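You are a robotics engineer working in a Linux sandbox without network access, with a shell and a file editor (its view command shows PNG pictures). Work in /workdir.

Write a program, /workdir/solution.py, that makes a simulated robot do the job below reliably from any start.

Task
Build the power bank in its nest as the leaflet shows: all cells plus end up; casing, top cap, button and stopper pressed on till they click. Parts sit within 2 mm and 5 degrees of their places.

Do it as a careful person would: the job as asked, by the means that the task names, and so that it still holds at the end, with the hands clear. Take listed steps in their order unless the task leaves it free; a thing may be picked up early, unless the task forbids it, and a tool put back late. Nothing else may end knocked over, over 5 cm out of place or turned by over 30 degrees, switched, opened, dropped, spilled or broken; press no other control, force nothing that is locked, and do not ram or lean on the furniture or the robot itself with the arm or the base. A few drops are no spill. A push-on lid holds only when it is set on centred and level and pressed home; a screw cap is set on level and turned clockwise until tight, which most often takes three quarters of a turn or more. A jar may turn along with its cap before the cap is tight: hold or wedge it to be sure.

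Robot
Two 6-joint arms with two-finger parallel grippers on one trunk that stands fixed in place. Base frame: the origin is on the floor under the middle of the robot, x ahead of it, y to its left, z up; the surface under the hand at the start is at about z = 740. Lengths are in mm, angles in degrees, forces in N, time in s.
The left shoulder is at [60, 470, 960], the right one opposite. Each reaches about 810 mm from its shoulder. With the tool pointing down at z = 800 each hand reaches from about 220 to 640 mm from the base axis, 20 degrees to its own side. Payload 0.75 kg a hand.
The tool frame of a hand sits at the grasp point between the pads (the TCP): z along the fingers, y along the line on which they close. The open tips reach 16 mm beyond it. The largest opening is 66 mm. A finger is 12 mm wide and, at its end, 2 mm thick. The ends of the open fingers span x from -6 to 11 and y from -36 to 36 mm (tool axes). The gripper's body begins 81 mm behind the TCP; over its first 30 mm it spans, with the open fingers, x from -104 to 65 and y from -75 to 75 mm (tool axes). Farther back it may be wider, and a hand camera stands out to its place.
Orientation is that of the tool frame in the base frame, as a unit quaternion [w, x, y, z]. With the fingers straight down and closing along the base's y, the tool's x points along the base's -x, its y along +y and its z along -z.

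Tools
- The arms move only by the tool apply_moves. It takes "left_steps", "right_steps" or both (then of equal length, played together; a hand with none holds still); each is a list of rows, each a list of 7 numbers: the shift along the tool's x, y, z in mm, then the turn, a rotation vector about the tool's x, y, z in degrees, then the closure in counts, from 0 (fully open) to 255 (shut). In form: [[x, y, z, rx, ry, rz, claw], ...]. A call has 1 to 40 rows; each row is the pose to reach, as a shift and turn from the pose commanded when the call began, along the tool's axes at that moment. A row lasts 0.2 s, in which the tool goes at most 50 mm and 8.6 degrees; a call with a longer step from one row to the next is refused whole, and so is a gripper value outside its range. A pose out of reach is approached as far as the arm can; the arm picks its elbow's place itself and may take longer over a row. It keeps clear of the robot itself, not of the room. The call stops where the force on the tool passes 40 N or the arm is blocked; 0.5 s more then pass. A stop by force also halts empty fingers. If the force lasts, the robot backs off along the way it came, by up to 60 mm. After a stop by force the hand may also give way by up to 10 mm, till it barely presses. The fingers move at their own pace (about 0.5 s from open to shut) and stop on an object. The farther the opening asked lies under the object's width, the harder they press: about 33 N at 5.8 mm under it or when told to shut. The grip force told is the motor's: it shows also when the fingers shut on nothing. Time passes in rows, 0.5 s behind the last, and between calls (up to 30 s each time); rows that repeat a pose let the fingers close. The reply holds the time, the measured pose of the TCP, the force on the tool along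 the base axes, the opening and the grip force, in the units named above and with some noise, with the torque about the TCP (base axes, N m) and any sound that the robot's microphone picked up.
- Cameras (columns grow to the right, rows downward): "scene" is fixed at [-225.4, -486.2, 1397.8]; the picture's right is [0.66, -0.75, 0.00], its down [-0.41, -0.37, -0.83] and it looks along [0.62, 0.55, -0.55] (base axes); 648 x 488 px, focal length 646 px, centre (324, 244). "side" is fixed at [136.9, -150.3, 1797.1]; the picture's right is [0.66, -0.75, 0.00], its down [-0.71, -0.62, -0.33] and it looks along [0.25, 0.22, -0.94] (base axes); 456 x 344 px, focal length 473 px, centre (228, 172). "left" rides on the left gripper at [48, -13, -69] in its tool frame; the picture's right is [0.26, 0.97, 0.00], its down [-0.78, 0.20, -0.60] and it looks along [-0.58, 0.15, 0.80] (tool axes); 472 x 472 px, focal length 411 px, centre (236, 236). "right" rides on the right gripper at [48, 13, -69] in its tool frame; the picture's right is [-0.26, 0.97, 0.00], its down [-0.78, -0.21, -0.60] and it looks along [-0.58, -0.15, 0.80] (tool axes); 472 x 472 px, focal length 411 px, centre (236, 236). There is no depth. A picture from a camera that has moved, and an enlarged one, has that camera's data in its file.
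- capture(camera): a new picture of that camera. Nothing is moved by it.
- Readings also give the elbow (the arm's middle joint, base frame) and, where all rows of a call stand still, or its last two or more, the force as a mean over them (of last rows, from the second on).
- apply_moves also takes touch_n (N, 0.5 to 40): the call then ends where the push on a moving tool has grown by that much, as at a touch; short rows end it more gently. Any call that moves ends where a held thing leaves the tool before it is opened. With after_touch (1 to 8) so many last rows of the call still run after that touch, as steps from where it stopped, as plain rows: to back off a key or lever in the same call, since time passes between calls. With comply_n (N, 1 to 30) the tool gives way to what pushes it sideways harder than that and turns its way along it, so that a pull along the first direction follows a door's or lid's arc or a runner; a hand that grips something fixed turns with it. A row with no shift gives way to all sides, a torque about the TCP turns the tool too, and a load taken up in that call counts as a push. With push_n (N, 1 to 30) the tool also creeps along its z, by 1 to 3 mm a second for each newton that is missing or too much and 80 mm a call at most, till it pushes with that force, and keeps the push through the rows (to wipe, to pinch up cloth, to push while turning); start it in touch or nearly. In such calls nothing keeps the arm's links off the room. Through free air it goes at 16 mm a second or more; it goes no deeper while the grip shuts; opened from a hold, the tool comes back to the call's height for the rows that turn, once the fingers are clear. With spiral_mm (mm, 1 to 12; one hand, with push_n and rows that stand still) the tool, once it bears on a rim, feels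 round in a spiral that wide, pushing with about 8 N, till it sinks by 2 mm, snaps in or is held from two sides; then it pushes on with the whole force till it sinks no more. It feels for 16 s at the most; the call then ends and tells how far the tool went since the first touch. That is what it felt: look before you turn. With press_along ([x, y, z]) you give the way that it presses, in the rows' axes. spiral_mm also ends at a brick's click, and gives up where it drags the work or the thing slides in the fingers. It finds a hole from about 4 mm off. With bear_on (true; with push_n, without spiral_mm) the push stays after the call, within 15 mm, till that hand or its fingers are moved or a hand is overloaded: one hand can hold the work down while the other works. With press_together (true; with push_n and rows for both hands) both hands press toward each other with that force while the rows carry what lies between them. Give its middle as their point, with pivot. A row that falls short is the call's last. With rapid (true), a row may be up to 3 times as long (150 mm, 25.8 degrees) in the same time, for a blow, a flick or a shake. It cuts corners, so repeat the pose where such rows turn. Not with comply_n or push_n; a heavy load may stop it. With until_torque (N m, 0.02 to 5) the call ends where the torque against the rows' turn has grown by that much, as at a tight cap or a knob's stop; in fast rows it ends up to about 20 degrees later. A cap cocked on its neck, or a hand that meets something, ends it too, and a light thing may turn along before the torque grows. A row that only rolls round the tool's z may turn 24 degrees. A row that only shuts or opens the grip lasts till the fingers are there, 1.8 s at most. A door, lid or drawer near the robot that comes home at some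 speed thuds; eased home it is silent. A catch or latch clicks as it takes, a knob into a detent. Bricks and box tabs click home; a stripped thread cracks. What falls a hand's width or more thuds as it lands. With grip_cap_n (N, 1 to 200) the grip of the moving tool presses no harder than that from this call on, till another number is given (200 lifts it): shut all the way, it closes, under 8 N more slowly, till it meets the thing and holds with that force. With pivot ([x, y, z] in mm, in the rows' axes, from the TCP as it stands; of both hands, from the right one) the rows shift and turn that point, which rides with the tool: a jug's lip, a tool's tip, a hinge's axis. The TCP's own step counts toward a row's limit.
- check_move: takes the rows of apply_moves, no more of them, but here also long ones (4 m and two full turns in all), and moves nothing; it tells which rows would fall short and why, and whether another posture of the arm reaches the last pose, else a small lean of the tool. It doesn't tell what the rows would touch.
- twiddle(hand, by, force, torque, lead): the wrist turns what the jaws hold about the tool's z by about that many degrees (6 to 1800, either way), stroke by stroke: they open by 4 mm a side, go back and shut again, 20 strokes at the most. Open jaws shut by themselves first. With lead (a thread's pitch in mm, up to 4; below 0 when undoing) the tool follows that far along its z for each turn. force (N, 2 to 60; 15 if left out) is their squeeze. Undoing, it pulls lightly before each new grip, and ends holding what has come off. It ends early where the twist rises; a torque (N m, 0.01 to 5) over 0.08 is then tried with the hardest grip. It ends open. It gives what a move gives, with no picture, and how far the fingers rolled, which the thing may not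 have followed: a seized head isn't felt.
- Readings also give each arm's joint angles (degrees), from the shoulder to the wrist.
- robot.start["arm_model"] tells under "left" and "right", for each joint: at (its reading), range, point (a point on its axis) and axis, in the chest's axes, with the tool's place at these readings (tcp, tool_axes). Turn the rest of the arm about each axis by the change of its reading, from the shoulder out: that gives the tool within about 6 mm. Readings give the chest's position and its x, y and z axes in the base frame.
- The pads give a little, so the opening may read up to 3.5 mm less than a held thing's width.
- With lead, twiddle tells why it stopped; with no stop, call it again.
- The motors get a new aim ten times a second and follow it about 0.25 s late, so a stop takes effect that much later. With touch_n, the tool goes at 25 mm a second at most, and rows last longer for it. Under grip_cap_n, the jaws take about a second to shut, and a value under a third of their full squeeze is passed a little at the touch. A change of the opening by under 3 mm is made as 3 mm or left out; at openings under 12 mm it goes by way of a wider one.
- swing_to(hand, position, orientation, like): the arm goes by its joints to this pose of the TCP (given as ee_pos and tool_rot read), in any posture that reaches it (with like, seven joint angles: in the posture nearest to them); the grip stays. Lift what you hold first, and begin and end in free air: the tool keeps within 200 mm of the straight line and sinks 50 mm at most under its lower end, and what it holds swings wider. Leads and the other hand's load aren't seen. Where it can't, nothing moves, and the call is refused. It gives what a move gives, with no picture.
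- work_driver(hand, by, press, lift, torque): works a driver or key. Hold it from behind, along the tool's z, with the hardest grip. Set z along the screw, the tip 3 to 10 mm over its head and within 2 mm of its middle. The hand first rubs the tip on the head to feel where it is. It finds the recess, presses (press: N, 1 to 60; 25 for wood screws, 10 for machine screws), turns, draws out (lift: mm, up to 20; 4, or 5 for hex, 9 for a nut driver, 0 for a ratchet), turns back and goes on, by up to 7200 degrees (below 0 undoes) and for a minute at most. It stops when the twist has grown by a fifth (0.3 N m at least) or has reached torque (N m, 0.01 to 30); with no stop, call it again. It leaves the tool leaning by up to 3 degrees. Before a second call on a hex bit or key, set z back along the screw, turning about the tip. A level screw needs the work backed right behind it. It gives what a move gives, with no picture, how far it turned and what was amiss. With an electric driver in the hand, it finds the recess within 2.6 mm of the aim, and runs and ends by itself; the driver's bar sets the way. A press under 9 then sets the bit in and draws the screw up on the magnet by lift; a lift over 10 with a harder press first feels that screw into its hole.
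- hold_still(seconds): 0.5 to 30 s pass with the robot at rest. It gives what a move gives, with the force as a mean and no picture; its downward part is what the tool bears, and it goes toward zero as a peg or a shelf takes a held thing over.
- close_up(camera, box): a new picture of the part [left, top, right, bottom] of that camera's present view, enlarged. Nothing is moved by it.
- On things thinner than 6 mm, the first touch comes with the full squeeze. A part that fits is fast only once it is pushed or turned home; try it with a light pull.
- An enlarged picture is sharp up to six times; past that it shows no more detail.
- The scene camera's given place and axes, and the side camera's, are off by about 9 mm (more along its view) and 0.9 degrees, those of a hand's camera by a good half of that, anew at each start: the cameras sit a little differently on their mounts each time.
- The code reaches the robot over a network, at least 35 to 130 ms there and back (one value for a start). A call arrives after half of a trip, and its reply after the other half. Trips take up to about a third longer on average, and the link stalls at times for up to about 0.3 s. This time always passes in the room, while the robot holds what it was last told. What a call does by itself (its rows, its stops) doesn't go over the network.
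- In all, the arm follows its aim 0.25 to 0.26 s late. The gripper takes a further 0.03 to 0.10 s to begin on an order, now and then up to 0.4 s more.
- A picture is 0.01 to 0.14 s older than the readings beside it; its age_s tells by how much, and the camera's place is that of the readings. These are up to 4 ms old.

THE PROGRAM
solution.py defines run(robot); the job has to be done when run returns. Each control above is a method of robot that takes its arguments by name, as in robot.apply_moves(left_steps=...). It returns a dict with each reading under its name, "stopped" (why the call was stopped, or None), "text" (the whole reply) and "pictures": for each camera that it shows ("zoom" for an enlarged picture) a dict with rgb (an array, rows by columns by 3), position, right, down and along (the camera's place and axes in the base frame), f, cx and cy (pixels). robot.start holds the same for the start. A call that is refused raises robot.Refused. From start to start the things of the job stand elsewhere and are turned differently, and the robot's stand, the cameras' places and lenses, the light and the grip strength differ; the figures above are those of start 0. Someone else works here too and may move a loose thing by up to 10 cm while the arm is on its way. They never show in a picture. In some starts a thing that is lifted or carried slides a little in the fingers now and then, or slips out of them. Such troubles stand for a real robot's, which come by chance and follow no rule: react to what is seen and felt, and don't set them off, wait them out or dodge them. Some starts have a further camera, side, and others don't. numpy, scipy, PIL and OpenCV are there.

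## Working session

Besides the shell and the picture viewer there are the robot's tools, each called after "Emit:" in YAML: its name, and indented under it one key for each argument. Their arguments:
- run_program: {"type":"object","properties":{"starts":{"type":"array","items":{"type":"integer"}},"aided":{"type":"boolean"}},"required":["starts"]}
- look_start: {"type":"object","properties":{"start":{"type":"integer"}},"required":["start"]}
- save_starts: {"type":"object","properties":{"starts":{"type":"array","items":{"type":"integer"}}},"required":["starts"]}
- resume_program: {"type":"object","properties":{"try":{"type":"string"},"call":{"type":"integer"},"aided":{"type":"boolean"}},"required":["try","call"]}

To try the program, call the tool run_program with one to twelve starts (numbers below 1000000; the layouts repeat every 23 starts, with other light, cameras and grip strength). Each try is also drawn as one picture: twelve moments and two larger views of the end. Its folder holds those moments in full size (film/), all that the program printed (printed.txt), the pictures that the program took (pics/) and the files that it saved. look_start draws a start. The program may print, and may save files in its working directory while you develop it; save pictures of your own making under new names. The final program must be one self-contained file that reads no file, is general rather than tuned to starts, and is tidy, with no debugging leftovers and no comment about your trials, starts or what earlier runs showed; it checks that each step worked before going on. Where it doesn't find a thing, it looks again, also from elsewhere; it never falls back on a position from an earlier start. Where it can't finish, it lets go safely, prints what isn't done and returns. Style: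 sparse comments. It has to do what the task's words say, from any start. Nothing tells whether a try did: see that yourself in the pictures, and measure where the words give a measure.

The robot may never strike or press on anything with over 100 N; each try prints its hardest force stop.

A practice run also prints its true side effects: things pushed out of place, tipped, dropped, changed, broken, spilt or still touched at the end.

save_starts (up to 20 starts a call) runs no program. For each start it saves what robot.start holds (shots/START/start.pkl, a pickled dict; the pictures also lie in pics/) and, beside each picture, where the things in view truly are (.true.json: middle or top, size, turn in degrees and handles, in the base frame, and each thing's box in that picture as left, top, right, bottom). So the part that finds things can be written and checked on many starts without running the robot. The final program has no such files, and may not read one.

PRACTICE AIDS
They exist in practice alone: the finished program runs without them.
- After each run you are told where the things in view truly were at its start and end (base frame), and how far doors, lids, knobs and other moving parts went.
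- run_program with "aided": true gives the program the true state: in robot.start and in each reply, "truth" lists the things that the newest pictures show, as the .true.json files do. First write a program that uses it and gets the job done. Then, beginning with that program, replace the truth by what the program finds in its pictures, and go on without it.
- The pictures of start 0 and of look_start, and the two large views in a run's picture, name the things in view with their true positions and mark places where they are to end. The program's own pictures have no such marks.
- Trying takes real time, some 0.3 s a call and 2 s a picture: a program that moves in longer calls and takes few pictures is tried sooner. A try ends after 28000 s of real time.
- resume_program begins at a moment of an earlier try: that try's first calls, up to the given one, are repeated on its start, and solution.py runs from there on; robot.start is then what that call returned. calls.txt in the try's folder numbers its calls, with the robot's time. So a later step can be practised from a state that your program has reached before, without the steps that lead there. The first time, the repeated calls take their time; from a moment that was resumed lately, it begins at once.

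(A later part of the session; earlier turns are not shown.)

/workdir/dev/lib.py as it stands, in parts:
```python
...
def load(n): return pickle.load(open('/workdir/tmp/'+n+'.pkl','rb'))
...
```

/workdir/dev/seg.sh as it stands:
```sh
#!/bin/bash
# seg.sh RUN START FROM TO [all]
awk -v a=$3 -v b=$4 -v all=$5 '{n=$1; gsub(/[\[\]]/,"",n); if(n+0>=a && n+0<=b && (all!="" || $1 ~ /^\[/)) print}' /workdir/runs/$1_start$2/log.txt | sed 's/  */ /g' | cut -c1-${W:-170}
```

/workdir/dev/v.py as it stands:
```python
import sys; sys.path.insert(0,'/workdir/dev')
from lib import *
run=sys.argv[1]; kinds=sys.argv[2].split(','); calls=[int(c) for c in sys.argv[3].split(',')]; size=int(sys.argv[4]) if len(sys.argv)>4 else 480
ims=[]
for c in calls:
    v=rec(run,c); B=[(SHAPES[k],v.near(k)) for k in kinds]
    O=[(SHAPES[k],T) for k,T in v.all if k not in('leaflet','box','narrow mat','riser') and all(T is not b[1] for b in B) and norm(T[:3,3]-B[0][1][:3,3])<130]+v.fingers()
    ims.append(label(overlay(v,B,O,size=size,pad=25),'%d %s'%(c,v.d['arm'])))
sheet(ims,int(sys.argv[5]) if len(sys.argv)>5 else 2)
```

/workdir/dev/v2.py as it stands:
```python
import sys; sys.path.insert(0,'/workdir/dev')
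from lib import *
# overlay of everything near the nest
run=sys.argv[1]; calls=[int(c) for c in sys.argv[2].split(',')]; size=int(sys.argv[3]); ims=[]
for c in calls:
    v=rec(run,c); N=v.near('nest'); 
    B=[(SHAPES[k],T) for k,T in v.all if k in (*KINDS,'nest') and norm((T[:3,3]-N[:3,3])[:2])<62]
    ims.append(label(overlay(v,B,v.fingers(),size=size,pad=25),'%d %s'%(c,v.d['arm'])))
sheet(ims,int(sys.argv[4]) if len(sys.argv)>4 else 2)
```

View /workdir/tmp/m1.png

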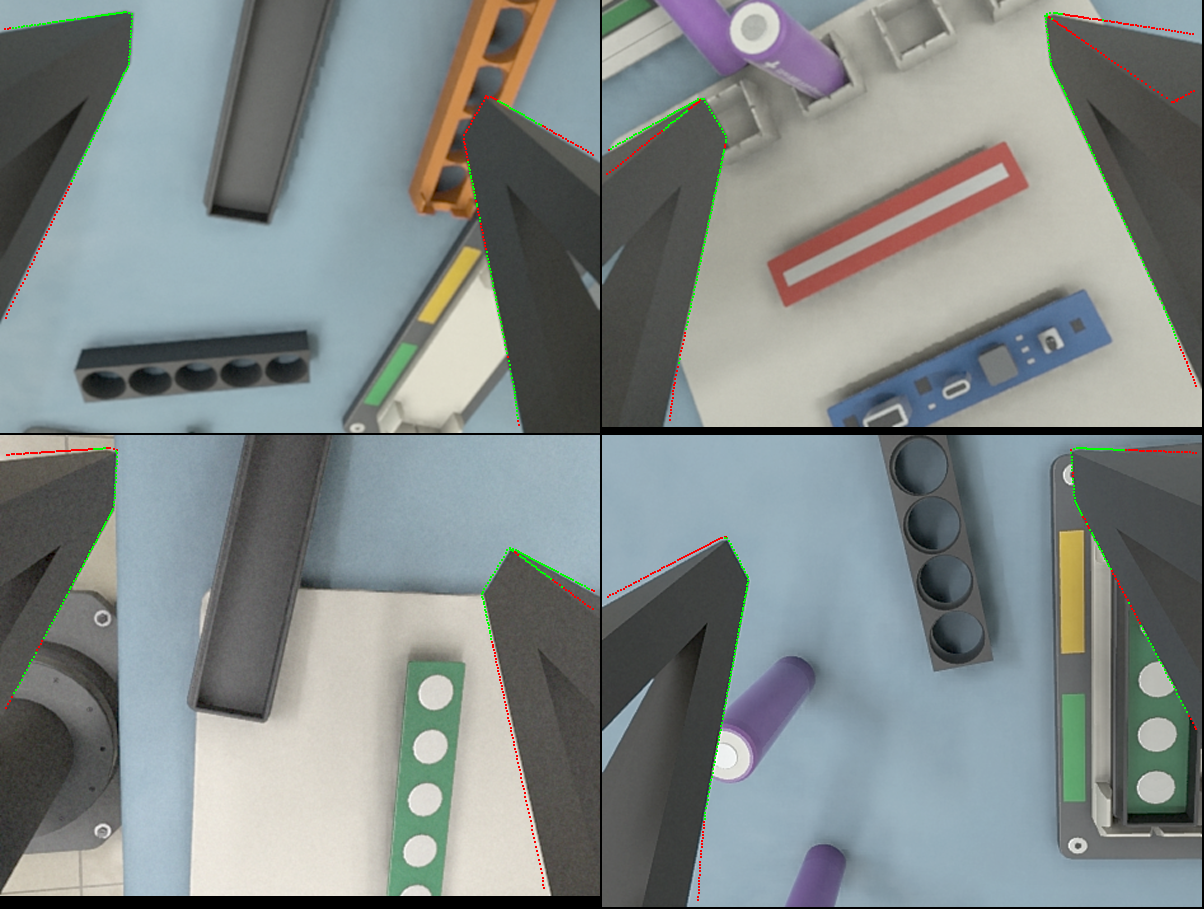

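```bash
cd /workdir; dev/seg.sh 032 32 476 498 all | cut -c1-130; OMP_NUM_THREADS=1 timeout 100 python3 dev/v.py 032_start32 "red plate,orange holder" 485,486,494,495 620 2>&1 | tail -3
```

```text
 476 t681 r n1 [494.6, -36.1, 851.4] F [3.2, 2.6, -2.5] w 18.0 7.1 
[476] DIP
 477 t683 r n4 [493.9, -36.6, 846.6] F [-1.3, -1.5, 1.0] w 18.0 6.4 
[479] stack 1 orange holder 2 s0.46 n319 [-0.2 -0.4 0.8 -0.1 0. -0.1]
[479] locate red plate s0.47 n940 moved [ 0.1 0.2 0.3 -0.1 -0.9 -0.1] [489.8 -30.6 825.9] yaw -89.9 tilt 1.4 TRUE [491, -26, 825] 
[479] LOOK red plate h [2.3 2.6 3.6 3.9] off [[-0.3, -0.3], [0.2, 0.3]]
 480 t684 r n3 [495.5, -35.2, 854.2] F [-1.4, -0.6, -2.9] w 18.0 6.2 
[482] stack 1 orange holder 2 s0.42 n384 [ 0.5 0.2 1. 0.1 -0.1 0.2]
[482] locate red plate s0.51 n972 moved [-0.1 -0.4 -0.4 0.1 0.4 -0. ] [491.6 -29.5 833.1] yaw -90.0 tilt 1.0 TRUE [493, -25, 833] 
[482] LOOK red plate h [ 9.6 9.9 10.6 10.9] off [[-1.3, -1.2], [1.7, 1.3]]
 483 t686 r n3 [494.8, -35.9, 851.8] F [1.0, 1.3, 1.1] w 18.0 7.2 
[483] DIP
 484 t687 r n4 [494.9, -36.3, 847.6] F [1.7, 0.4, 3.2] w 18.0 6.7 
[486] stack 1 orange holder 2 s0.47 n344 [ 0.4 -0. 0.6 -0.2 0. -0.4]
[486] locate red plate s0.50 n954 moved [ 0.1 -0.5 0.4 -0.2 -0.4 -0. ] [490.6 -31. 826.7] yaw -89.9 tilt 0.5 TRUE [491, -26, 825] 
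[486] LOOK red plate h [3.6 3.7 4. 4.2] off [[0.3, 0.2], [-0.1, 0.4]]
 487 t689 r n3 [495.9, -37.2, 853.4] F [0.2, 0.3, -3.0] w 18.0 6.6 
[489] stack 1 orange holder 2 s0.43 n413 [ 0.2 -0.2 0.1 -0.1 0.1 -0.2]
[489] locate red plate s0.54 n986 moved [-0.2 0.3 -0.8 0.2 0.3 0. ] [491.6 -31.6 831.8] yaw -90.1 tilt 0.6 TRUE [492, -27, 832] ya
[489] LOOK red plate h [8.7 8.9 9.1 9.2] off [[0.7, 0.7], [0.8, 1.2]]
 490 t690 r n2 [495.5, -36.0, 854.2] F [-3.8, -3.5, 0.3] w 18.0 6.6 
 491 t691 r n1 [495.7, -35.8, 854.2] F [1.2, 1.1, 1.3] w 18.0 6.8 
 492 t692 r n1 [494.6, -36.3, 851.5] F [-6.1, -5.3, 0.5] w 18.0 6.8 
[492] DIP
 493 t693 r n4 [494.2, -36.4, 848.0] F [1.1, 1.6, 2.6] w 18.0 7.0 
[495] stack 1 orange holder 2 s0.49 n298 [-0.5 0.1 0.1 -0. -0. 0.1]
[495] locate red plate s0.50 n957 moved [ 0.1 -0.1 0.3 -0. -0.1 0.1] [489.8 -30.9 826.5] yaw -90.5 tilt 0.3 TRUE [491, -26, 826] y
[495] LOOK red plate h [3.6 3.5 3.9 3.9] off [[0.1, 0.2], [-0.2, -0.5]]
 496 t694 r n3 [495.3, -35.7, 852.8] F [2.0, 1.4, -3.3] w 18.0 6.5 
[498] stack 1 orange holder 2 s0.56 n346 [-0. 0. 0.3 0.1 0. -0.1]
[498] locate red plate s0.53 n989 moved [-0.1 0. -0.4 0. 0.3 0. ] [490.9 -30.3 830.9] yaw -90.4 tilt 0.4 TRUE [492, -25, 831] yaw 
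[498] LOOK red plate h [8. 7.9 8.3 8.2] off [[-0.5, -0.5], [0.9, 0.8]]
```

View /workdir/tmp/m1.png

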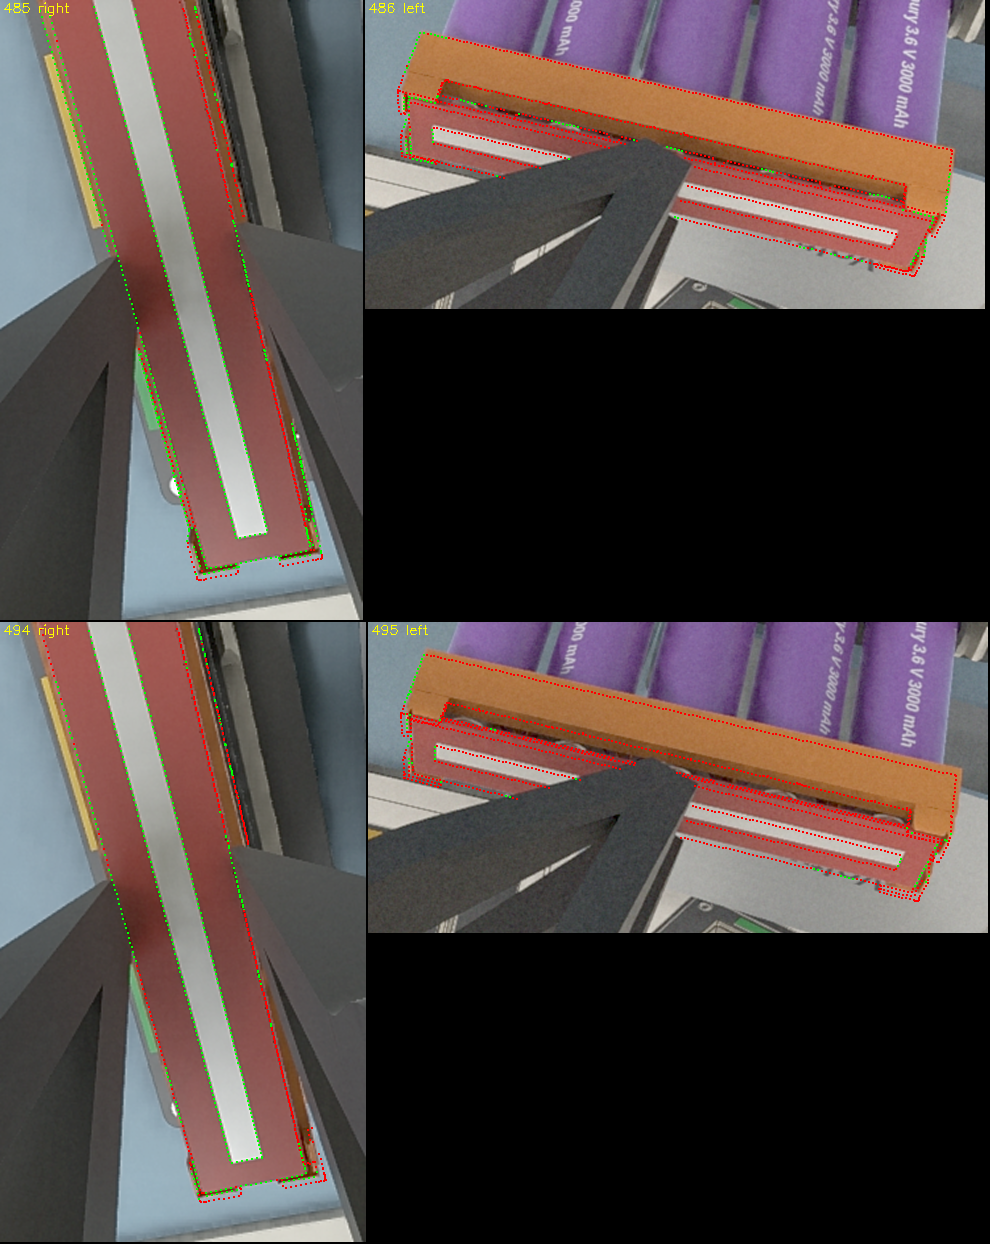

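```bash
cd /workdir; dev/seg.sh 032 24 105 199 | grep -E "PICK|LOOK|ENTERED|LOWER|SEEN|SETTLE|locate" | cut -c1-150; echo; dev/seg.sh 032 36 283 332 all | grep -vE "stack|locate" | cut -c1-130
```

```text
[105] SEEN bottom cap z [ 0.4 -0.1 0.5 -0. ] xy [[-0.0, -0.2], [-0.0, -0.2]] TRUE [490, 75, 756] yaw -90 tilt 0
[105] PICK green plate left cost 2.6 last at [ 0. 0. -0.9] z [-0.17 0. -0.98] 35.7 35.7
[108] locate green plate s0.83 n588 moved [ 0.1 -0.2 0.7 0.9 -0.5 0.1] [383. 387.1 754.9] yaw -109.0 tilt 1.0 TRUE [382, 387, 754] yaw -109 tilt 0
[116] locate green plate s0.76 n512 moved [-0.1 -0.6 0.1 0.2 0.9 -0.3] [384.7 386.5 778.1] yaw -108.3 tilt 0.5 TRUE [384, 386, 779] yaw -108 tilt 0
[118] locate green plate s0.68 n514 moved [-0. -0.1 0.2 -0. 0.4 -0. ] [521.8 75.5 790.8] yaw 90.1 tilt 9.1 TRUE [523, 75, 791] yaw 90 tilt 9
[123] locate green plate s0.47 n948 moved [ 0.1 0. 0.4 0.2 0.4 -0.3] [488.1 76.3 775.9] yaw 90.1 tilt 8.9 TRUE [489, 76, 776] yaw 90 tilt 9
[123] LOOK green plate h [12.5 12.8] off [[-0.5, -0.7], [-1.1, -1.1]]
[129] locate green plate s0.39 n955 moved [-0.1 0. -0.2 1.7 0.3 -0.3] [486. 74.3 766.7] yaw 88.3 tilt 7.6 TRUE [487, 74, 767] yaw 88 tilt 7
[129] LOOK green plate h [4.6 4.9] off [[2.5, 1.9], [-1.9, -1.9]]
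[129] ENTERED green plate 7 [4.6 4.9] low 1.6
[137] LOWERED green plate [3.3 3. ]
[142] SEEN green plate z [6. 6.1 6.1 6.2] xy [[-1.0, 1.5], [-0.8, 0.8]] TRUE [490, 75, 755] yaw 90 tilt 180
[142] SETTLE green plate
[155] SEEN green plate z [6.5 6.5 6.6 6.6] xy [[1.1, 0.8], [1.3, 0.2]] TRUE [490, 75, 755] yaw 90 tilt 180
[155] SETTLE green plate
[169] SEEN green plate z [6.5 6.6 6.7 6.7] xy [[1.2, 0.7], [1.3, 0.1]] TRUE [490, 75, 755] yaw 90 tilt 180
[169] SETTLE green plate
[182] SEEN green plate z [6.4 6.4 6.5 6.5] xy [[1.5, 0.9], [1.6, 0.3]] TRUE [490, 75, 755] yaw 90 tilt 180
[182] SETTLE green plate
[196] SEEN green plate z [6.4 6.5 6.7 6.7] xy [[1.4, 0.8], [1.6, 0.1]] TRUE [490, 75, 755] yaw 90 tilt 180
[196] PICK green plate left cost 6.1 last at [12. 0. 0.3] z [-0.42 0. -0.91] 45.7 35.7
[199] locate green plate s0.61 n75 moved [ 3. -3.6 -9.1 -0.9 -1. 0.4] [492.7 71.5 752.7] yaw 90.6 tilt 1.1 TRUE [490, 75, 755] yaw 90 tilt 180

[283] SEEN cell z [1.7] xy [[-0.1, -1.1], [-0.1, -1.1]] TRUE [491, -45, 789] yaw -11 tilt 0
[283] BUILT cell 7 sim 438 real 580 cpu 32 mem 368
[283] PICK cell right cost 3.4 last at [-2. 0. 45.1] z [-0.57 0. -0.82] 32.0 32.0
 284 t442 l n16 [247.5, 426.9, 989.3] F [3.4, -0.8, -0.1] w 65.8 0.1 
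 285 t444 r n8 [587.2, -61.1, 859.3] F [-0.8, -1.2, 1.1] w 65.5 0.2 
[286] poles 1
 287 t446 r n6 [559.1, -28.5, 817.9] F [1.8, 1.4, 1.9] w 65.5 0.1 
 289 t447 r n1 [560.1, -28.2, 819.0] F [3.1, 1.4, -1.4] w 31.5 0.1 
 290 t449 r n5 [565.3, -14.6, 801.1] F [-8.5, -5.8, 1.3] w 31.5 0.0 
 291 t450 r n1 [563.9, -13.7, 800.0] F [2.7, 2.2, -0.9] w 31.5 0.1 
 292 t450 r n1 [563.5, -13.8, 799.5] F [5.1, 3.6, -1.0] w 31.5 0.1 
 293 t451 r n1 [564.1, -14.6, 798.9] F [-1.6, -1.5, -1.2] w 31.5 0.0 
 294 t452 r n1 [565.2, -14.4, 799.6] F [5.2, 4.2, 0.6] w 16.8 33.2 {'grip_cap_n': 200}
 295 t454 r n5 [566.5, -12.8, 826.9] F [5.7, 4.2, -2.7] w 16.8 32.9 
 297 t457 r n11 [524.8, -78.8, 843.7] F [7.0, 4.7, -2.3] w 16.8 33.1 
 299 t458 r n4 [493.4, -76.7, 838.0] F [8.5, 5.5, -2.1] w 16.8 32.8 
 300 t459 r n3 [492.7, -74.8, 828.7] F [0.3, -0.7, 2.1] w 16.8 32.8 
 301 t464 l n19 [376.4, -8.3, 884.8] F [-2.4, 4.6, 1.8] w 65.8 0.2 
[303] LOOK cell h [16.7] off [[2.9, 2.9], [-2.8, -2.8]]
[303] poles 1
 304 t466 r n3 [495.0, -72.3, 827.7] F [4.6, 2.0, -0.1] w 16.8 33.3 
 305 t466 r n1 [494.9, -71.6, 825.2] F [-7.1, -3.6, 0.6] w 16.8 32.7 
[305] DIP
 306 t468 r n4 [495.2, -71.8, 822.2] F [-1.3, -2.6, 3.0] w 16.8 32.9 
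 307 t469 r n4 [495.8, -72.0, 821.2] F [5.6, 2.0, 8.9] w 16.8 33.2 
 308 t472 r n10 [493.5, -72.4, 820.3] F [1.8, 1.4, 6.5] w 16.8 33.0 
 309 t474 r n10 [493.3, -72.3, 820.3] F [1.5, 2.1, 5.3] w 16.8 33.7 
 310 t477 r n10 [493.2, -72.0, 820.3] F [3.4, 1.2, 6.4] w 16.8 33.7 
[312] LOOK cell h [9.9] off [[-1.3, -1.3], [2.0, 2.0]]
 313 t478 r n3 [494.1, -72.2, 826.1] F [0.5, -0.1, -4.6] w 16.8 33.6 
[315] LOOK cell h [15.5] off [[-1.0, -1.0], [3.7, 3.7]]
 316 t480 r n4 [493.2, -74.3, 825.5] F [1.2, 0.9, 1.2] w 16.8 33.1 
 317 t481 r n1 [492.6, -73.5, 825.3] F [5.4, 2.2, -0.9] w 16.8 33.1 
 318 t482 r n1 [491.9, -73.2, 824.5] F [-1.2, 0.1, -1.6] w 16.8 32.9 
 319 t483 r n1 [493.1, -72.9, 824.9] F [4.0, 2.8, -0.9] w 16.8 33.2 
 320 t484 r n1 [492.1, -73.0, 824.1] F [-2.4, -2.5, -2.1] w 16.8 33.0 
 321 t484 r n1 [491.9, -72.8, 824.6] F [-2.5, -1.6, -1.1] w 16.8 32.7 
 322 t485 r n1 [492.2, -72.7, 825.7] F [-3.2, -2.7, -1.4] w 16.8 33.3 
[322] DIP
 323 t486 r n4 [490.8, -72.8, 820.3] F [-5.7, -2.5, -0.7] w 16.8 33.6 
 324 t488 r n4 [491.1, -73.1, 819.9] F [0.1, 1.1, 0.9] w 16.8 32.8 
 325 t491 r n10 [491.6, -73.6, 819.4] F [5.9, 2.6, 8.6] w 16.8 33.2 
[325] ENTERED cell 11.2 [9.2] low 0.0
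 326 t492 r n5 [492.8, -72.3, 819.3] F [-3.0, -3.6, 9.9] w 16.8 33.1 
 327 t494 r n4 [493.0, -72.1, 819.4] F [0.4, -1.0, 8.8] w 16.8 32.9 
[327] TROUBLE Trouble('the cell jams') in ['deliver', 'run', 'put_in', 'lower']
 328 t496 r n11 [494.0, -71.2, 896.1] F [0.8, 0.4, -3.7] w 16.8 32.9 
 330 t501 l n18 [247.4, 425.1, 992.8] F [2.5, 0.4, 0.8] w 65.8 0.0 
 331 t504 r n13 [515.5, -74.9, 849.2] F [-5.6, -5.1, 0.1] w 16.8 32.5 
[332] TROUBLE Lost('the bottom cap is not in its place') in ['run', 'put_in', 'approach', 'sight_guides']
```

```bash
cd /workdir; dev/seg.sh 032 36 283 332 | grep -E "stack|locate" | cut -c1-150;  OMP_NUM_THREADS=1 timeout 100 python3 dev/v2.py 032_start36 302,303,311,312,329,332 480 3 2>&1 | tail -3
```

```text
[286] locate cell s0.72 n172 moved [ 0.2 -0.3 0.7 -0. -0.4 0. ] [569. -11.9 772.8] yaw -116.8 tilt 0.2 TRUE [572, -10, 772] yaw -106 tilt 0
[296] locate cell s0.68 n277 moved [ 0.5 0.5 -0.3 0.5 -0.1 0. ] [572.7 -10. 800.3] yaw -114.5 tilt 4.5 TRUE [575, -8, 800] yaw -105 tilt 3
[298] locate cell s0.63 n276 moved [-0.1 0.6 -0. 0.6 0.1 0. ] [521. -73.1 820.8] yaw -75.6 tilt 0.6 TRUE [523, -72, 821] yaw -66 tilt 1
[298] stack 8 cell 1 s0.38 n233 [ 1.3 0.4 -0.1 -0.1 0.4 -0.4]
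[298] stack 3 black holder 1 s0.40 n170 [ 1.2 0.2 -0. 0. 0. 0.3]
[303] stack 8 cell 1 s0.32 n589 [-1.2 0.4 0.3 -0.1 0.6 0.1]
[303] stack 3 black holder 1 s0.26 n280 [-0.6 0. -0.7 -0.1 -0. 0. ]
[303] stack 3 black holder 2 s0.26 n318 [ 0.7 -0. -0.7 -0. -0.2 0.1]
[303] locate cell s0.57 n483 moved [-1. -0.7 0.9 -0.7 0.9 0. ] [487.8 -69. 805.6] yaw -75.4 tilt 1.3 TRUE [491, -68, 805] yaw -66 tilt 2
[312] stack 3 black holder 2 s0.20 n326 [-1.1 -0.5 -0.4 0.1 -0.1 -0.3]
[312] locate cell s0.39 n487 moved [ 1.3 -0. 0.4 -0. -1.3 -0. ] [490. -65.8 798.7] yaw -75.8 tilt 1.2 TRUE [493, -65, 798] yaw -66 tilt 1
[315] stack 3 black holder 2 s0.25 n330 [-0.5 -0.5 -0.3 0. -0.1 -0.1]
[315] locate cell s0.42 n470 moved [ 0. -0.3 -0. -0.3 -0. -0. ] [491. -66.3 804.4] yaw -75.6 tilt 1.6 TRUE [494, -65, 804] yaw -66 tilt 2
[329] locate cell s0.71 n276 moved [ 0.5 6.5 -0.8 5.5 -0.5 -0. ] [490.4 -62.2 873.7] yaw -75.8 tilt 6.5 TRUE [493, -65, 874] yaw -66 tilt 1
[332] locate cell s0.70 n277 moved [ 0.2 0.2 -0.1 0.2 -0.2 -0. ] [520.1 -70.6 822. ] yaw -120.1 tilt 0.5 TRUE [520, -71, 823] yaw -110 tilt 7
[332] stack 8 cell 1 s0.13 n289 [-0. -0.3 -0.1 0. -0. -0. ]
[332] stack 3 black holder 1 s0.10 n176 [ 0.7 0.1 -0. 0. 0. -0. ]
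```

View /workdir/tmp/m1.png

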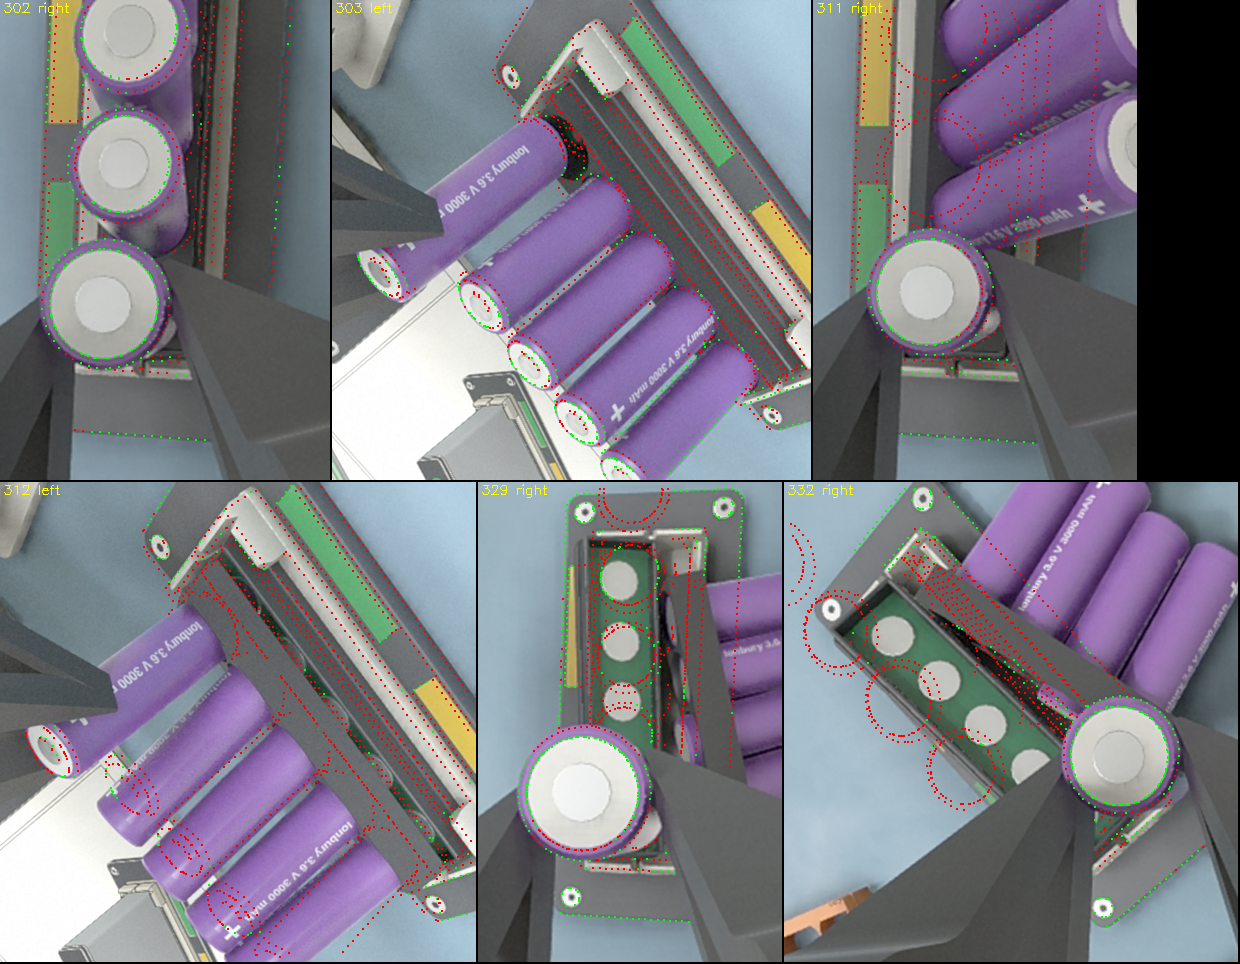

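```bash
cd /workdir; dev/seg.sh 032 24 123 142 all | grep -vE "stack|locate" | cut -c1-110; dev/seg.sh 032 23 736 782 all | cut -c1-140;  dev/seg.sh 032 23 869 892 | cut -c1-140; dev/seg.sh 032 32 1025 1090 all | cut -c1-140 | grep -v " l n[0-9][0-9] \| r n[0-9]"
```

```text
[123] LOOK green plate h [12.5 12.8] off [[-0.5, -0.7], [-1.1, -1.1]]
 124 t224 l n3 [491.1, 81.4, 788.2] F [-1.5, 2.8, 1.9] w 21.6 5.2 
 125 t225 l n1 [490.7, 81.9, 786.4] F [6.6, -5.2, -1.7] w 21.6 5.4 
 126 t225 l n1 [490.1, 80.5, 787.1] F [4.9, -3.8, -0.8] w 21.6 5.2 
[126] DIP
 127 t227 l n4 [487.8, 81.9, 780.5] F [-4.6, 3.5, 2.4] w 21.6 5.4 
[129] LOOK green plate h [4.6 4.9] off [[2.5, 1.9], [-1.9, -1.9]]
[129] ENTERED green plate 7 [4.6 4.9] low 1.6
 130 t228 l n1 [488.3, 82.2, 780.1] F [5.3, -3.4, -0.8] w 21.6 5.4 
 131 t229 l n1 [488.8, 82.2, 779.8] F [4.5, -3.3, -0.4] w 21.6 5.3 
 132 t230 l n1 [487.5, 81.3, 778.4] F [2.5, -1.8, -0.6] w 21.6 5.3 
 133 t230 l n1 [488.0, 81.4, 778.2] F [4.0, -2.4, -0.9] w 21.6 5.5 
 134 t231 l n1 [488.8, 82.7, 777.2] F [0.0, 1.0, -0.5] w 21.6 5.1 
 135 t232 l n1 [489.1, 82.8, 777.0] F [3.7, -3.2, 1.3] w 21.6 5.2 
 136 t233 l n1 [489.0, 82.9, 777.0] F [-4.1, 2.3, -0.9] w 21.6 5.4 
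 137 t234 l n1 [489.0, 83.0, 777.2] F [-4.7, 2.7, -0.6] w 21.6 4.8 
[137] LOWERED green plate [3.3 3. ]
 138 t234 l n1 [489.1, 82.9, 777.3] F [1.2, -1.1, -0.3] w 21.6 4.8 
 139 t236 l n1 [488.4, 82.9, 777.5] F [-5.4, 4.1, 0.2] w 35.7 0.0 
 140 t237 l n6 [488.9, 95.3, 816.4] F [6.5, -4.7, -2.6] w 35.7 0.0 
[142] SEEN green plate z [6. 6.1 6.1 6.2] xy [[-1.0, 1.5], [-0.8, 0.8]] TRUE [490, 75, 755] yaw 90 tilt 180
[142] SETTLE green plate
[736] SEEN board z [-0.3 -0.2 0. 0.1] xy [[0.4, 1.1], [0.6, -0.1]] TRUE [441, 75, 829] yaw -90 tilt 0
[736] BUILT board 11 sim 896 real 1369 cpu 77 mem 526
[736] PICK casing left cost 10.6 ASIDE [320. 180. 754.] at [-54.5 7. 4.2] z [0. 0.69 0.72] 15.1 15.1
 737 t901 r n17 [258.8, -426.5, 986.6] F [3.8, 1.0, 0.9] w 65.9 0.0 
 738 t910 l n40 [649.3, 404.4, 901.0] F [-2.7, 1.2, 0.1] w 65.9 0.0 
 739 t911 l n2 [654.8, 414.2, 901.7] F [-8.9, 0.5, -0.7] w 65.9 0.1 
[740] locate casing s0.73 n282 moved [ 0.8 0.6 -1.8 -0.8 -1.1 -0.1] [666.7 364. 752. ] yaw -139.8 tilt 88.9 TRUE [663, 373, 754] yaw 41 tilt
 741 t916 l n22 [662.0, 452.4, 776.2] F [-6.3, -1.0, 2.8] w 65.9 0.1 
 743 t917 l n1 [661.4, 453.2, 776.0] F [1.5, 0.8, -0.5] w 48.1 0.1 
 744 t920 l n6 [674.8, 438.3, 760.8] F [-7.2, -1.0, 2.1] w 15.0 0.0 
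 745 t920 l n1 [674.1, 437.5, 758.4] F [4.9, 1.3, -1.2] w 15.0 0.0 
 746 t922 l n1 [674.0, 437.2, 758.3] F [5.3, 0.8, 0.1] w 0.9 32.9 {'grip_cap_n': 200}
 747 t923 l n5 [671.6, 437.6, 782.1] F [8.9, 0.6, -3.8] w 0.9 33.0 
[748] locate casing s0.53 n76 moved [ 0.2 0.2 0. 0.3 -0.3 -0.2] [663.6 364.1 774.6] yaw -140.7 tilt 88.7 TRUE [660, 373, 777] yaw 41 tilt 90
[748] PUT casing
 749 t930 l n29 [367.4, 162.9, 786.2] F [-3.4, 2.1, 1.6] w 0.9 33.0 
[750] locate casing s0.52 n72 moved [-0. -0.1 -0.2 -0.4 0.1 -0. ] [298.6 145.5 777.2] yaw 149.6 tilt 89.9 TRUE [299, 149, 778] yaw -29 tilt 
 751 t931 l n4 [367.5, 162.5, 765.5] F [-3.3, 2.1, 1.4] w 0.9 32.5 
 752 t932 l n3 [367.8, 161.3, 762.0] F [-4.5, 2.2, 4.6] w 0.9 32.8 
 753 t933 l n1 [367.9, 161.2, 761.9] F [2.5, -1.9, -0.7] w 0.9 33.0 
 754 t934 l n1 [367.8, 161.4, 762.0] F [2.2, -1.8, 0.3] w 14.8 0.1 
 755 t936 l n6 [382.7, 186.4, 789.8] F [-1.4, -0.6, -3.2] w 14.8 0.0 
[755] PICK casing left cost 5.5 ASIDE [332. 192. 740.] at [-54.5 -7. 77. ] z [ 0. -0.64 -0.77] 15.1 15.1
 756 t944 l n33 [281.9, 116.4, 906.1] F [5.1, -4.2, -0.4] w 65.9 0.0 
[757] locate casing s0.65 n317 moved [ 1.1 1. -0.5 0.2 -0.3 -0.6] [299.8 145.3 753.4] yaw -30.6 tilt 90.4 TRUE [299, 148, 754] yaw -30 tilt 
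 758 t947 l n13 [239.0, 124.4, 810.2] F [1.6, 5.3, 5.5] w 65.7 0.1 EXTRA left hand out of reach, approached as far as the arm can: row 9 (ro
 760 t948 l n3 [259.3, 138.4, 820.7] F [4.7, -5.0, -1.0] w 15.4 0.1 
 761 t957 l n40 [248.8, 139.6, 793.7] F [-2.6, 5.2, 1.4] w 15.4 0.0 
 762 t959 l n11 [241.0, 133.8, 789.0] F [-1.9, 5.2, 6.2] w 15.4 0.1 
 763 t961 l n3 [244.7, 137.9, 789.1] F [2.2, -3.3, 19.9] w 14.4 0.0 
 764 t962 l n3 [248.1, 141.7, 789.0] F [1.0, 1.0, 20.2] w 13.9 0.0 
 765 t963 l n3 [250.0, 143.5, 788.5] F [2.3, 2.6, 24.8] w 13.9 0.1 
 766 t964 l n3 [253.3, 143.0, 792.3] F [-0.4, -2.0, 37.0] w 15.4 0.0 
 767 t965 l n3 [256.4, 141.3, 795.4] F [5.7, -3.9, 4.8] w 15.4 0.1 EXTRA stopped in row 2 (left hand): the force on the tool passed its limi
[767] TROUBLE Trouble('the arm was stopped: stopped in row 2 (left hand): the force on the tool passed its limit at 46 N (the readings are f
 768 t967 l n6 [257.7, 140.6, 832.6] F [4.7, -3.6, -3.9] w 15.4 0.0 
 769 t968 l n0 [257.7, 140.6, 832.9] F [-3.3, 2.1, 0.2] w 15.4 0.1 
[769] PICK casing left cost 5.6 ASIDE [332. 192. 740.] at [-54.5 -7. 77.8] z [ 0. -0.69 -0.72] 15.1 15.1
 770 t971 l n12 [283.3, 116.3, 907.4] F [4.1, -5.1, -0.8] w 65.9 0.1 
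[771] locate casing s0.65 n318 moved [ 2.1 0. -1.2 -0.3 -0.1 -0.8] [301.1 145.6 753.3] yaw -31.3 tilt 90.4 TRUE [300, 149, 754] yaw -30 tilt
 772 t974 l n13 [240.8, 123.9, 808.4] F [0.7, 5.5, 6.3] w 65.7 0.1 EXTRA left hand out of reach, approached as far as the arm can: row 9 (ro
 774 t975 l n3 [257.7, 131.8, 820.9] F [3.9, -6.2, -1.9] w 15.4 0.1 
 775 t984 l n40 [244.3, 135.7, 791.8] F [-2.1, 6.4, 1.0] w 15.4 0.2 
 776 t985 l n4 [240.2, 134.7, 788.1] F [-1.8, 5.2, 1.4] w 15.4 0.1 
 777 t986 l n3 [243.1, 137.5, 788.5] F [-0.7, -3.9, 19.5] w 14.1 0.2 
 778 t988 l n3 [246.1, 140.3, 789.2] F [-2.2, 0.3, 19.1] w 13.7 0.1 
 779 t989 l n3 [249.5, 143.4, 789.1] F [-1.2, 0.7, 21.2] w 14.1 0.0 
 780 t990 l n3 [251.8, 148.3, 789.2] F [-9.4, 9.0, 29.6] w 15.0 0.0 
 781 t991 l n3 [256.8, 145.9, 792.6] F [5.9, -4.2, 0.7] w 15.4 0.1 EXTRA stopped in row 3 (left hand): the force on the tool passed its limi
[781] TROUBLE Trouble('the arm was stopped: stopped in row 3 (left hand): the force on the tool passed its limit at 45 N (the readings are f
 782 t992 l n5 [257.3, 144.6, 831.1] F [3.0, -3.4, -3.8] w 15.4 0.1 
[870] PICK casing left cost 5.6 ASIDE [332. 192. 740.] at [-54.5 -7. 77.8] z [ 0. -0.69 -0.72] 15.1 15.1
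[872] locate casing s0.73 n316 moved [14.7 8.8 0.1 -0. -0.6 -4.3] [349.7 165.4 753.5] yaw -42.5 tilt 90.8 TRUE [349, 169, 754] yaw -41 tilt 
[872] PICK casing left cost 5.7 ASIDE [332. 192. 740.] at [-54.5 -7. 77.8] z [ 0. -0.69 -0.72] 15.1 15.1
[874] locate casing s0.59 n370 moved [-0.2 0. 0.6 0.5 0.6 0.1] [349.5 165.3 754.1] yaw -42.3 tilt 90.8 TRUE [349, 169, 754] yaw -41 tilt 90
[889] locate casing s0.21 n73 moved [-0.7 0.2 1.6 -1. -7.9 1.6] [323.5 191.1 823.7] yaw -44.2 tilt 98.6 TRUE [348, 168, 754] yaw -41 tilt 90
[889] PUT casing
[891] locate casing s0.02 n76 moved [-0.2 0. -0.2 0.3 1.1 -0.1] [323.6 208.2 827.7] yaw -103.9 tilt 4.6 TRUE [348, 168, 754] yaw -41 tilt 90
[891] TROUBLE Trouble('the casing is not seen in the hand') in ['deliver', 'put_down', 'sight_load']
[892] locate casing s0.02 n76 moved [-0.2 0. -0.2 0.3 1.1 -0.1] [323.6 208.2 827.7] yaw -103.9 tilt 4.5 TRUE [348, 168, 754] yaw -41 tilt 90
[892] TROUBLE Trouble('the casing is not seen in the hand') in ['deliver', 'sight_load']
[892] END 11 sim 1177 real 1670
[1025] SEEN board z [0.1 0.2 0.1 0.2] xy [[0.3, -0.3], [0.2, 0.5]] TRUE [490, -26, 829] yaw -90 tilt 0
[1025] BUILT board 11 sim 1280 real 1846 cpu 137 mem 525
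[1025] PICK casing left cost 15.4 ASIDE [312. 19. 754.] at [-54.5 7. 2.6] z [0. 0.82 0.57] 15.1 15.1
[1028] locate casing s0.54 n332 moved [ 0.2 1.7 -1.6 -1. -0.3 -0.1] [579.1 7.1 754.4] yaw -97.6 tilt 89.3 TRUE [580, 12, 754] yaw -97 tilt 9
 1031 t1298 l n1 [533.0, 96.0, 780.1] F [3.6, -1.9, -1.1] w 51.0 0.0 
 1032 t1299 l n6 [540.9, 85.9, 758.2] F [-4.5, 3.7, 2.5] w 24.0 0.0 
 1033 t1300 l n1 [542.2, 86.5, 758.0] F [3.3, -2.7, -1.1] w 15.0 0.1 
 1034 t1301 l n1 [543.0, 87.5, 758.1] F [1.1, -0.7, -0.7] w 0.6 32.5 {'grip_cap_n': 200}
[1036] locate casing s0.62 n69 moved [ 0.8 -0.3 -0.5 -1.2 0.3 0.2] [558.6 2.4 852.2] yaw -117.4 tilt 87.7 TRUE [559, 8, 854] yaw -117 tilt 8
[1036] PUT casing
[1038] locate casing s0.58 n69 moved [ 0.2 -0.3 -1. 1.5 0.8 0.1] [349.4 42.7 805.7] yaw -59.7 tilt 89.9 TRUE [350, 46, 807] yaw -59 tilt 90
 1039 t1311 l n8 [275.7, 79.7, 809.8] F [-0.1, -3.0, 1.1] w 0.6 33.2 EXTRA left hand out of reach, approached as far as the arm can: row 5 (
 1041 t1317 l n2 [273.3, 84.4, 850.9] F [0.2, 0.6, -4.0] w 0.6 32.8 
 1042 t1319 l n1 [272.0, 85.7, 895.0] F [0.1, 0.0, -3.3] w 14.7 0.1 
 1043 t1320 l n6 [252.6, 68.8, 979.5] F [-0.7, 6.5, -1.0] w 14.7 0.2 
[1043] PICK casing left cost 6.4 ASIDE [348. 40. 740.] at [54.5 -7. 77.8] z [ 0. -0.69 -0.72] 15.1 15.1
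[1045] locate casing s0.03 n230 moved [-0.5 0.5 0.1 -0.2 -0.1 -0.2] [346. 45.3 754.2] yaw 119.8 tilt 90.0 TRUE [290, 74, 754] yaw -94 tilt 9
[1045] TROUBLE Lost('the casing is not where it was') in ['pick', 'lose']
 1046 t1327 l n9 [437.9, 71.9, 943.8] F [1.6, -0.4, 1.9] w 65.7 0.1 
[1050] AUDIT 11
 1051 t1338 l n7 [258.9, 499.0, 1046.7] F [4.8, 0.8, 2.7] w 65.7 0.1 
 1055 t1342 l n8 [438.7, 501.8, 1052.3] F [-5.3, 0.2, -2.0] w 65.7 0.1 
 1058 t1344 l n8 [448.7, 344.6, 1047.9] F [0.5, -0.4, 3.7] w 65.7 0.0 
 1061 t1347 l n8 [429.4, 175.0, 1040.5] F [-5.7, 5.2, -2.3] w 65.7 0.0 
 1064 t1349 l n8 [259.4, 125.0, 1043.9] F [4.4, -5.9, 2.4] w 65.7 0.1 
 1067 t1351 l n8 [256.4, 311.4, 1047.7] F [3.3, -3.4, 1.5] w 65.7 0.1 
[1069] STOCK 4 button [ 631 -274 746] 0; stopper [ 438 -411 746] 0; top cap [ 377 -287 750] 2; casing [290 70 752] 91
[1071] EXAMINED casing [291.6 70.4 752.8] yaw -95.2 tilt 91.3 TRUE [290, 74, 754] yaw -94 tilt 90
[1071] PICK casing left cost 11.0 ASIDE [384. 60. 754.] at [54.5 7. 3.4] z [0. 0.75 0.66] 15.1 15.1
[1073] locate casing s0.42 n318 moved [-1.6 -1. 0.5 1.8 -1.8 1. ] [290. 70.1 754.5] yaw -94.2 tilt 89.7 TRUE [290, 74, 754] yaw -94 tilt 90
 1076 t1370 l n2 [224.8, 43.9, 864.0] F [-0.6, 0.0, -3.7] w 15.0 0.0 
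 1078 t1375 l n1 [240.5, 39.1, 813.2] F [-1.4, 5.3, 1.5] w 15.0 0.0 
 1079 t1375 l n1 [240.7, 38.9, 812.7] F [-1.4, 6.0, 2.0] w 15.0 0.0 
 1080 t1376 l n1 [242.4, 37.6, 812.2] F [-1.5, 6.4, 0.6] w 15.0 0.1 
 1081 t1377 l n1 [242.6, 36.2, 811.2] F [-0.4, 6.4, 1.5] w 15.0 0.1 
 1082 t1378 l n1 [242.8, 35.6, 811.0] F [-2.1, 5.7, 1.5] w 15.0 0.1 
 1083 t1378 l n1 [243.3, 35.2, 810.8] F [-2.1, 6.8, 0.6] w 15.0 0.0 
 1084 t1379 l n1 [243.7, 33.8, 810.6] F [-1.0, 6.5, 1.3] w 15.0 0.0 
 1085 t1380 l n1 [244.9, 32.6, 810.2] F [-0.9, 6.3, 1.2] w 15.0 0.1 
 1086 t1381 l n2 [242.2, 38.7, 854.9] F [0.1, 0.5, -2.6] w 0.0 25.4 {'grip_cap_n': 200}
[1087] locate casing s0.02 n171 moved [ 0. -0. 0.1 -0.1 0.1 0.1] [310.4 74.1 823. ] yaw -116.1 tilt 95.1 TRUE [290, 74, 754] yaw -94 tilt 90
[1087] TROUBLE Trouble('the casing is not seen in the hand') in ['deliver', 'sight_load']
[1087] END 11 sim 1381 real 1980
```

```bash
cd /workdir; grep -hE "^ +(758|761) " runs/032_start23/log.txt | cut -c1-700; grep -hE "^ +(1039|1040) " runs/032_start32/log.txt | cut -c1-600; echo; grep -h EXTRA runs/032_start*/log.txt | sed 's/.*EXTRA//; s/[0-9.]\+/N/g' | cut -c1-110 | sort | uniq -c | sort -rn | head -20; python3 - <<'E'
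import pickle
st=pickle.load(open('/workdir/shots/8/start.pkl','rb'))
print([ (j['at'],j['range']) for j in st['arm_model']['left']['joints']] if 'joints' in st['arm_model']['left'] else st['arm_model']['left'])
E
```

```text
   758 t947 l n13 [239.0, 124.4, 810.2] F [1.6, 5.3, 5.5] w 65.7 0.1  EXTRA left hand out of reach, approached as far as the arm can: row 9 (row 9: the arm would meet the robot's body; short by 5.0 mm and 4.0 degrees)
   761 t957 l n40 [248.8, 139.6, 793.7] F [-2.6, 5.2, 1.4] w 15.4 0.0 
   1039 t1311 l n8 [275.7, 79.7, 809.8] F [-0.1, -3.0, 1.1] w 0.6 33.2  EXTRA left hand out of reach, approached as far as the arm can: row 5 (row 5: the arm would meet the robot's body; short by 4.0 mm and 0.0 degrees)
   1040 t1316 l n24 [276.0, 78.6, 809.6] F [-1.6, 4.4, 1.4] w 0.6 33.2 

     14  left hand out of reach, approached as far as the arm can: row N (row N: the arm would meet the robot's body; 
      8  stopped in row N (left hand): the force on the tool passed its limit at N N (the readings are from after the 
      4  heard: snap
      2  stopped in row N (left hand): the held thing left the tool; the commanded pose is now the measured one
      1  right hand out of reach, approached as far as the arm can: row N (row N: the arm would meet the robot's body;
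{'at': [54.98, 31.4, 0.0, 58.52, -0.07, 90.91, 54.9], 'range': [[-175.0, 175.0], [-104.0, 70.0], [0.0, 0.0], [2.0, 178.0], [-175.0, 175.0], [-105.0, 126.0], [-175.0, 175.0]], 'point': [[60.0, 470.0, -48.0], [60.0, 470.0, 0.0], [60.0, 470.0, 0.0], [178.9, 300.4, 225.0], [293.7, 136.6, 225.3], [351.0, 54.7, 225.5], [350.3, 56.0, 120.8]], 'axis': [[0.0, 0.0, -1.0], [0.8189, 0.5739, 0.0], [0.0, 0.0, 0.0], [0.8189, 0.5739, 0.0], [-0.5739, 0.8189, -0.0015], [0.8189, 0.5739, 0.0013], [0.0072, -0.0125, 0.9999]], 'slides': [False, False, False, False, False, False, False], 'tcp': [349.7, 57.2, 25.8], 'tool_axes': [[-1.0, 0.0005, 0.0064], [0.0006, 0.9999, 0.0125], [-0.0064, 0.0125, -0.9999]]}
```

```bash
cd /workdir; OMP_NUM_THREADS=1 timeout 100 python3 dev/v2.py 032_start24 122,123,128,129,141,142 480 3 2>&1 | tail -3; python3 - <<'E'
import json,numpy as np
for s in (20,8):
    j=json.load(open(f'/workdir/shots/{s}/pics/000_scene.json')); 
    if s==20:
        R=np.c_[j['right'],j['down'],j['along']]; p=np.array(j['position'])
        for u in [(75,412),(310,55),(318,8),(200,235)]:
            d=R@[(u[0]-j['cx'])/j['f'],(u[1]-j['cy'])/j['f'],1]
            print(u,[(p+d*(z-p[2])/d[2]).round() for z in (860,890)])
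E
```

```text
(75, 412) [array([ 201., -599.,  860.]), array([ 217., -604.,  890.])]
(310, 55) [array([208., 484., 860.]), array([224., 448., 890.])]
(318, 8) [array([147., 695., 860.]), array([164., 653., 890.])]
(200, 235) [array([ 221., -170.,  860.]), array([ 236., -188.,  890.])]
```

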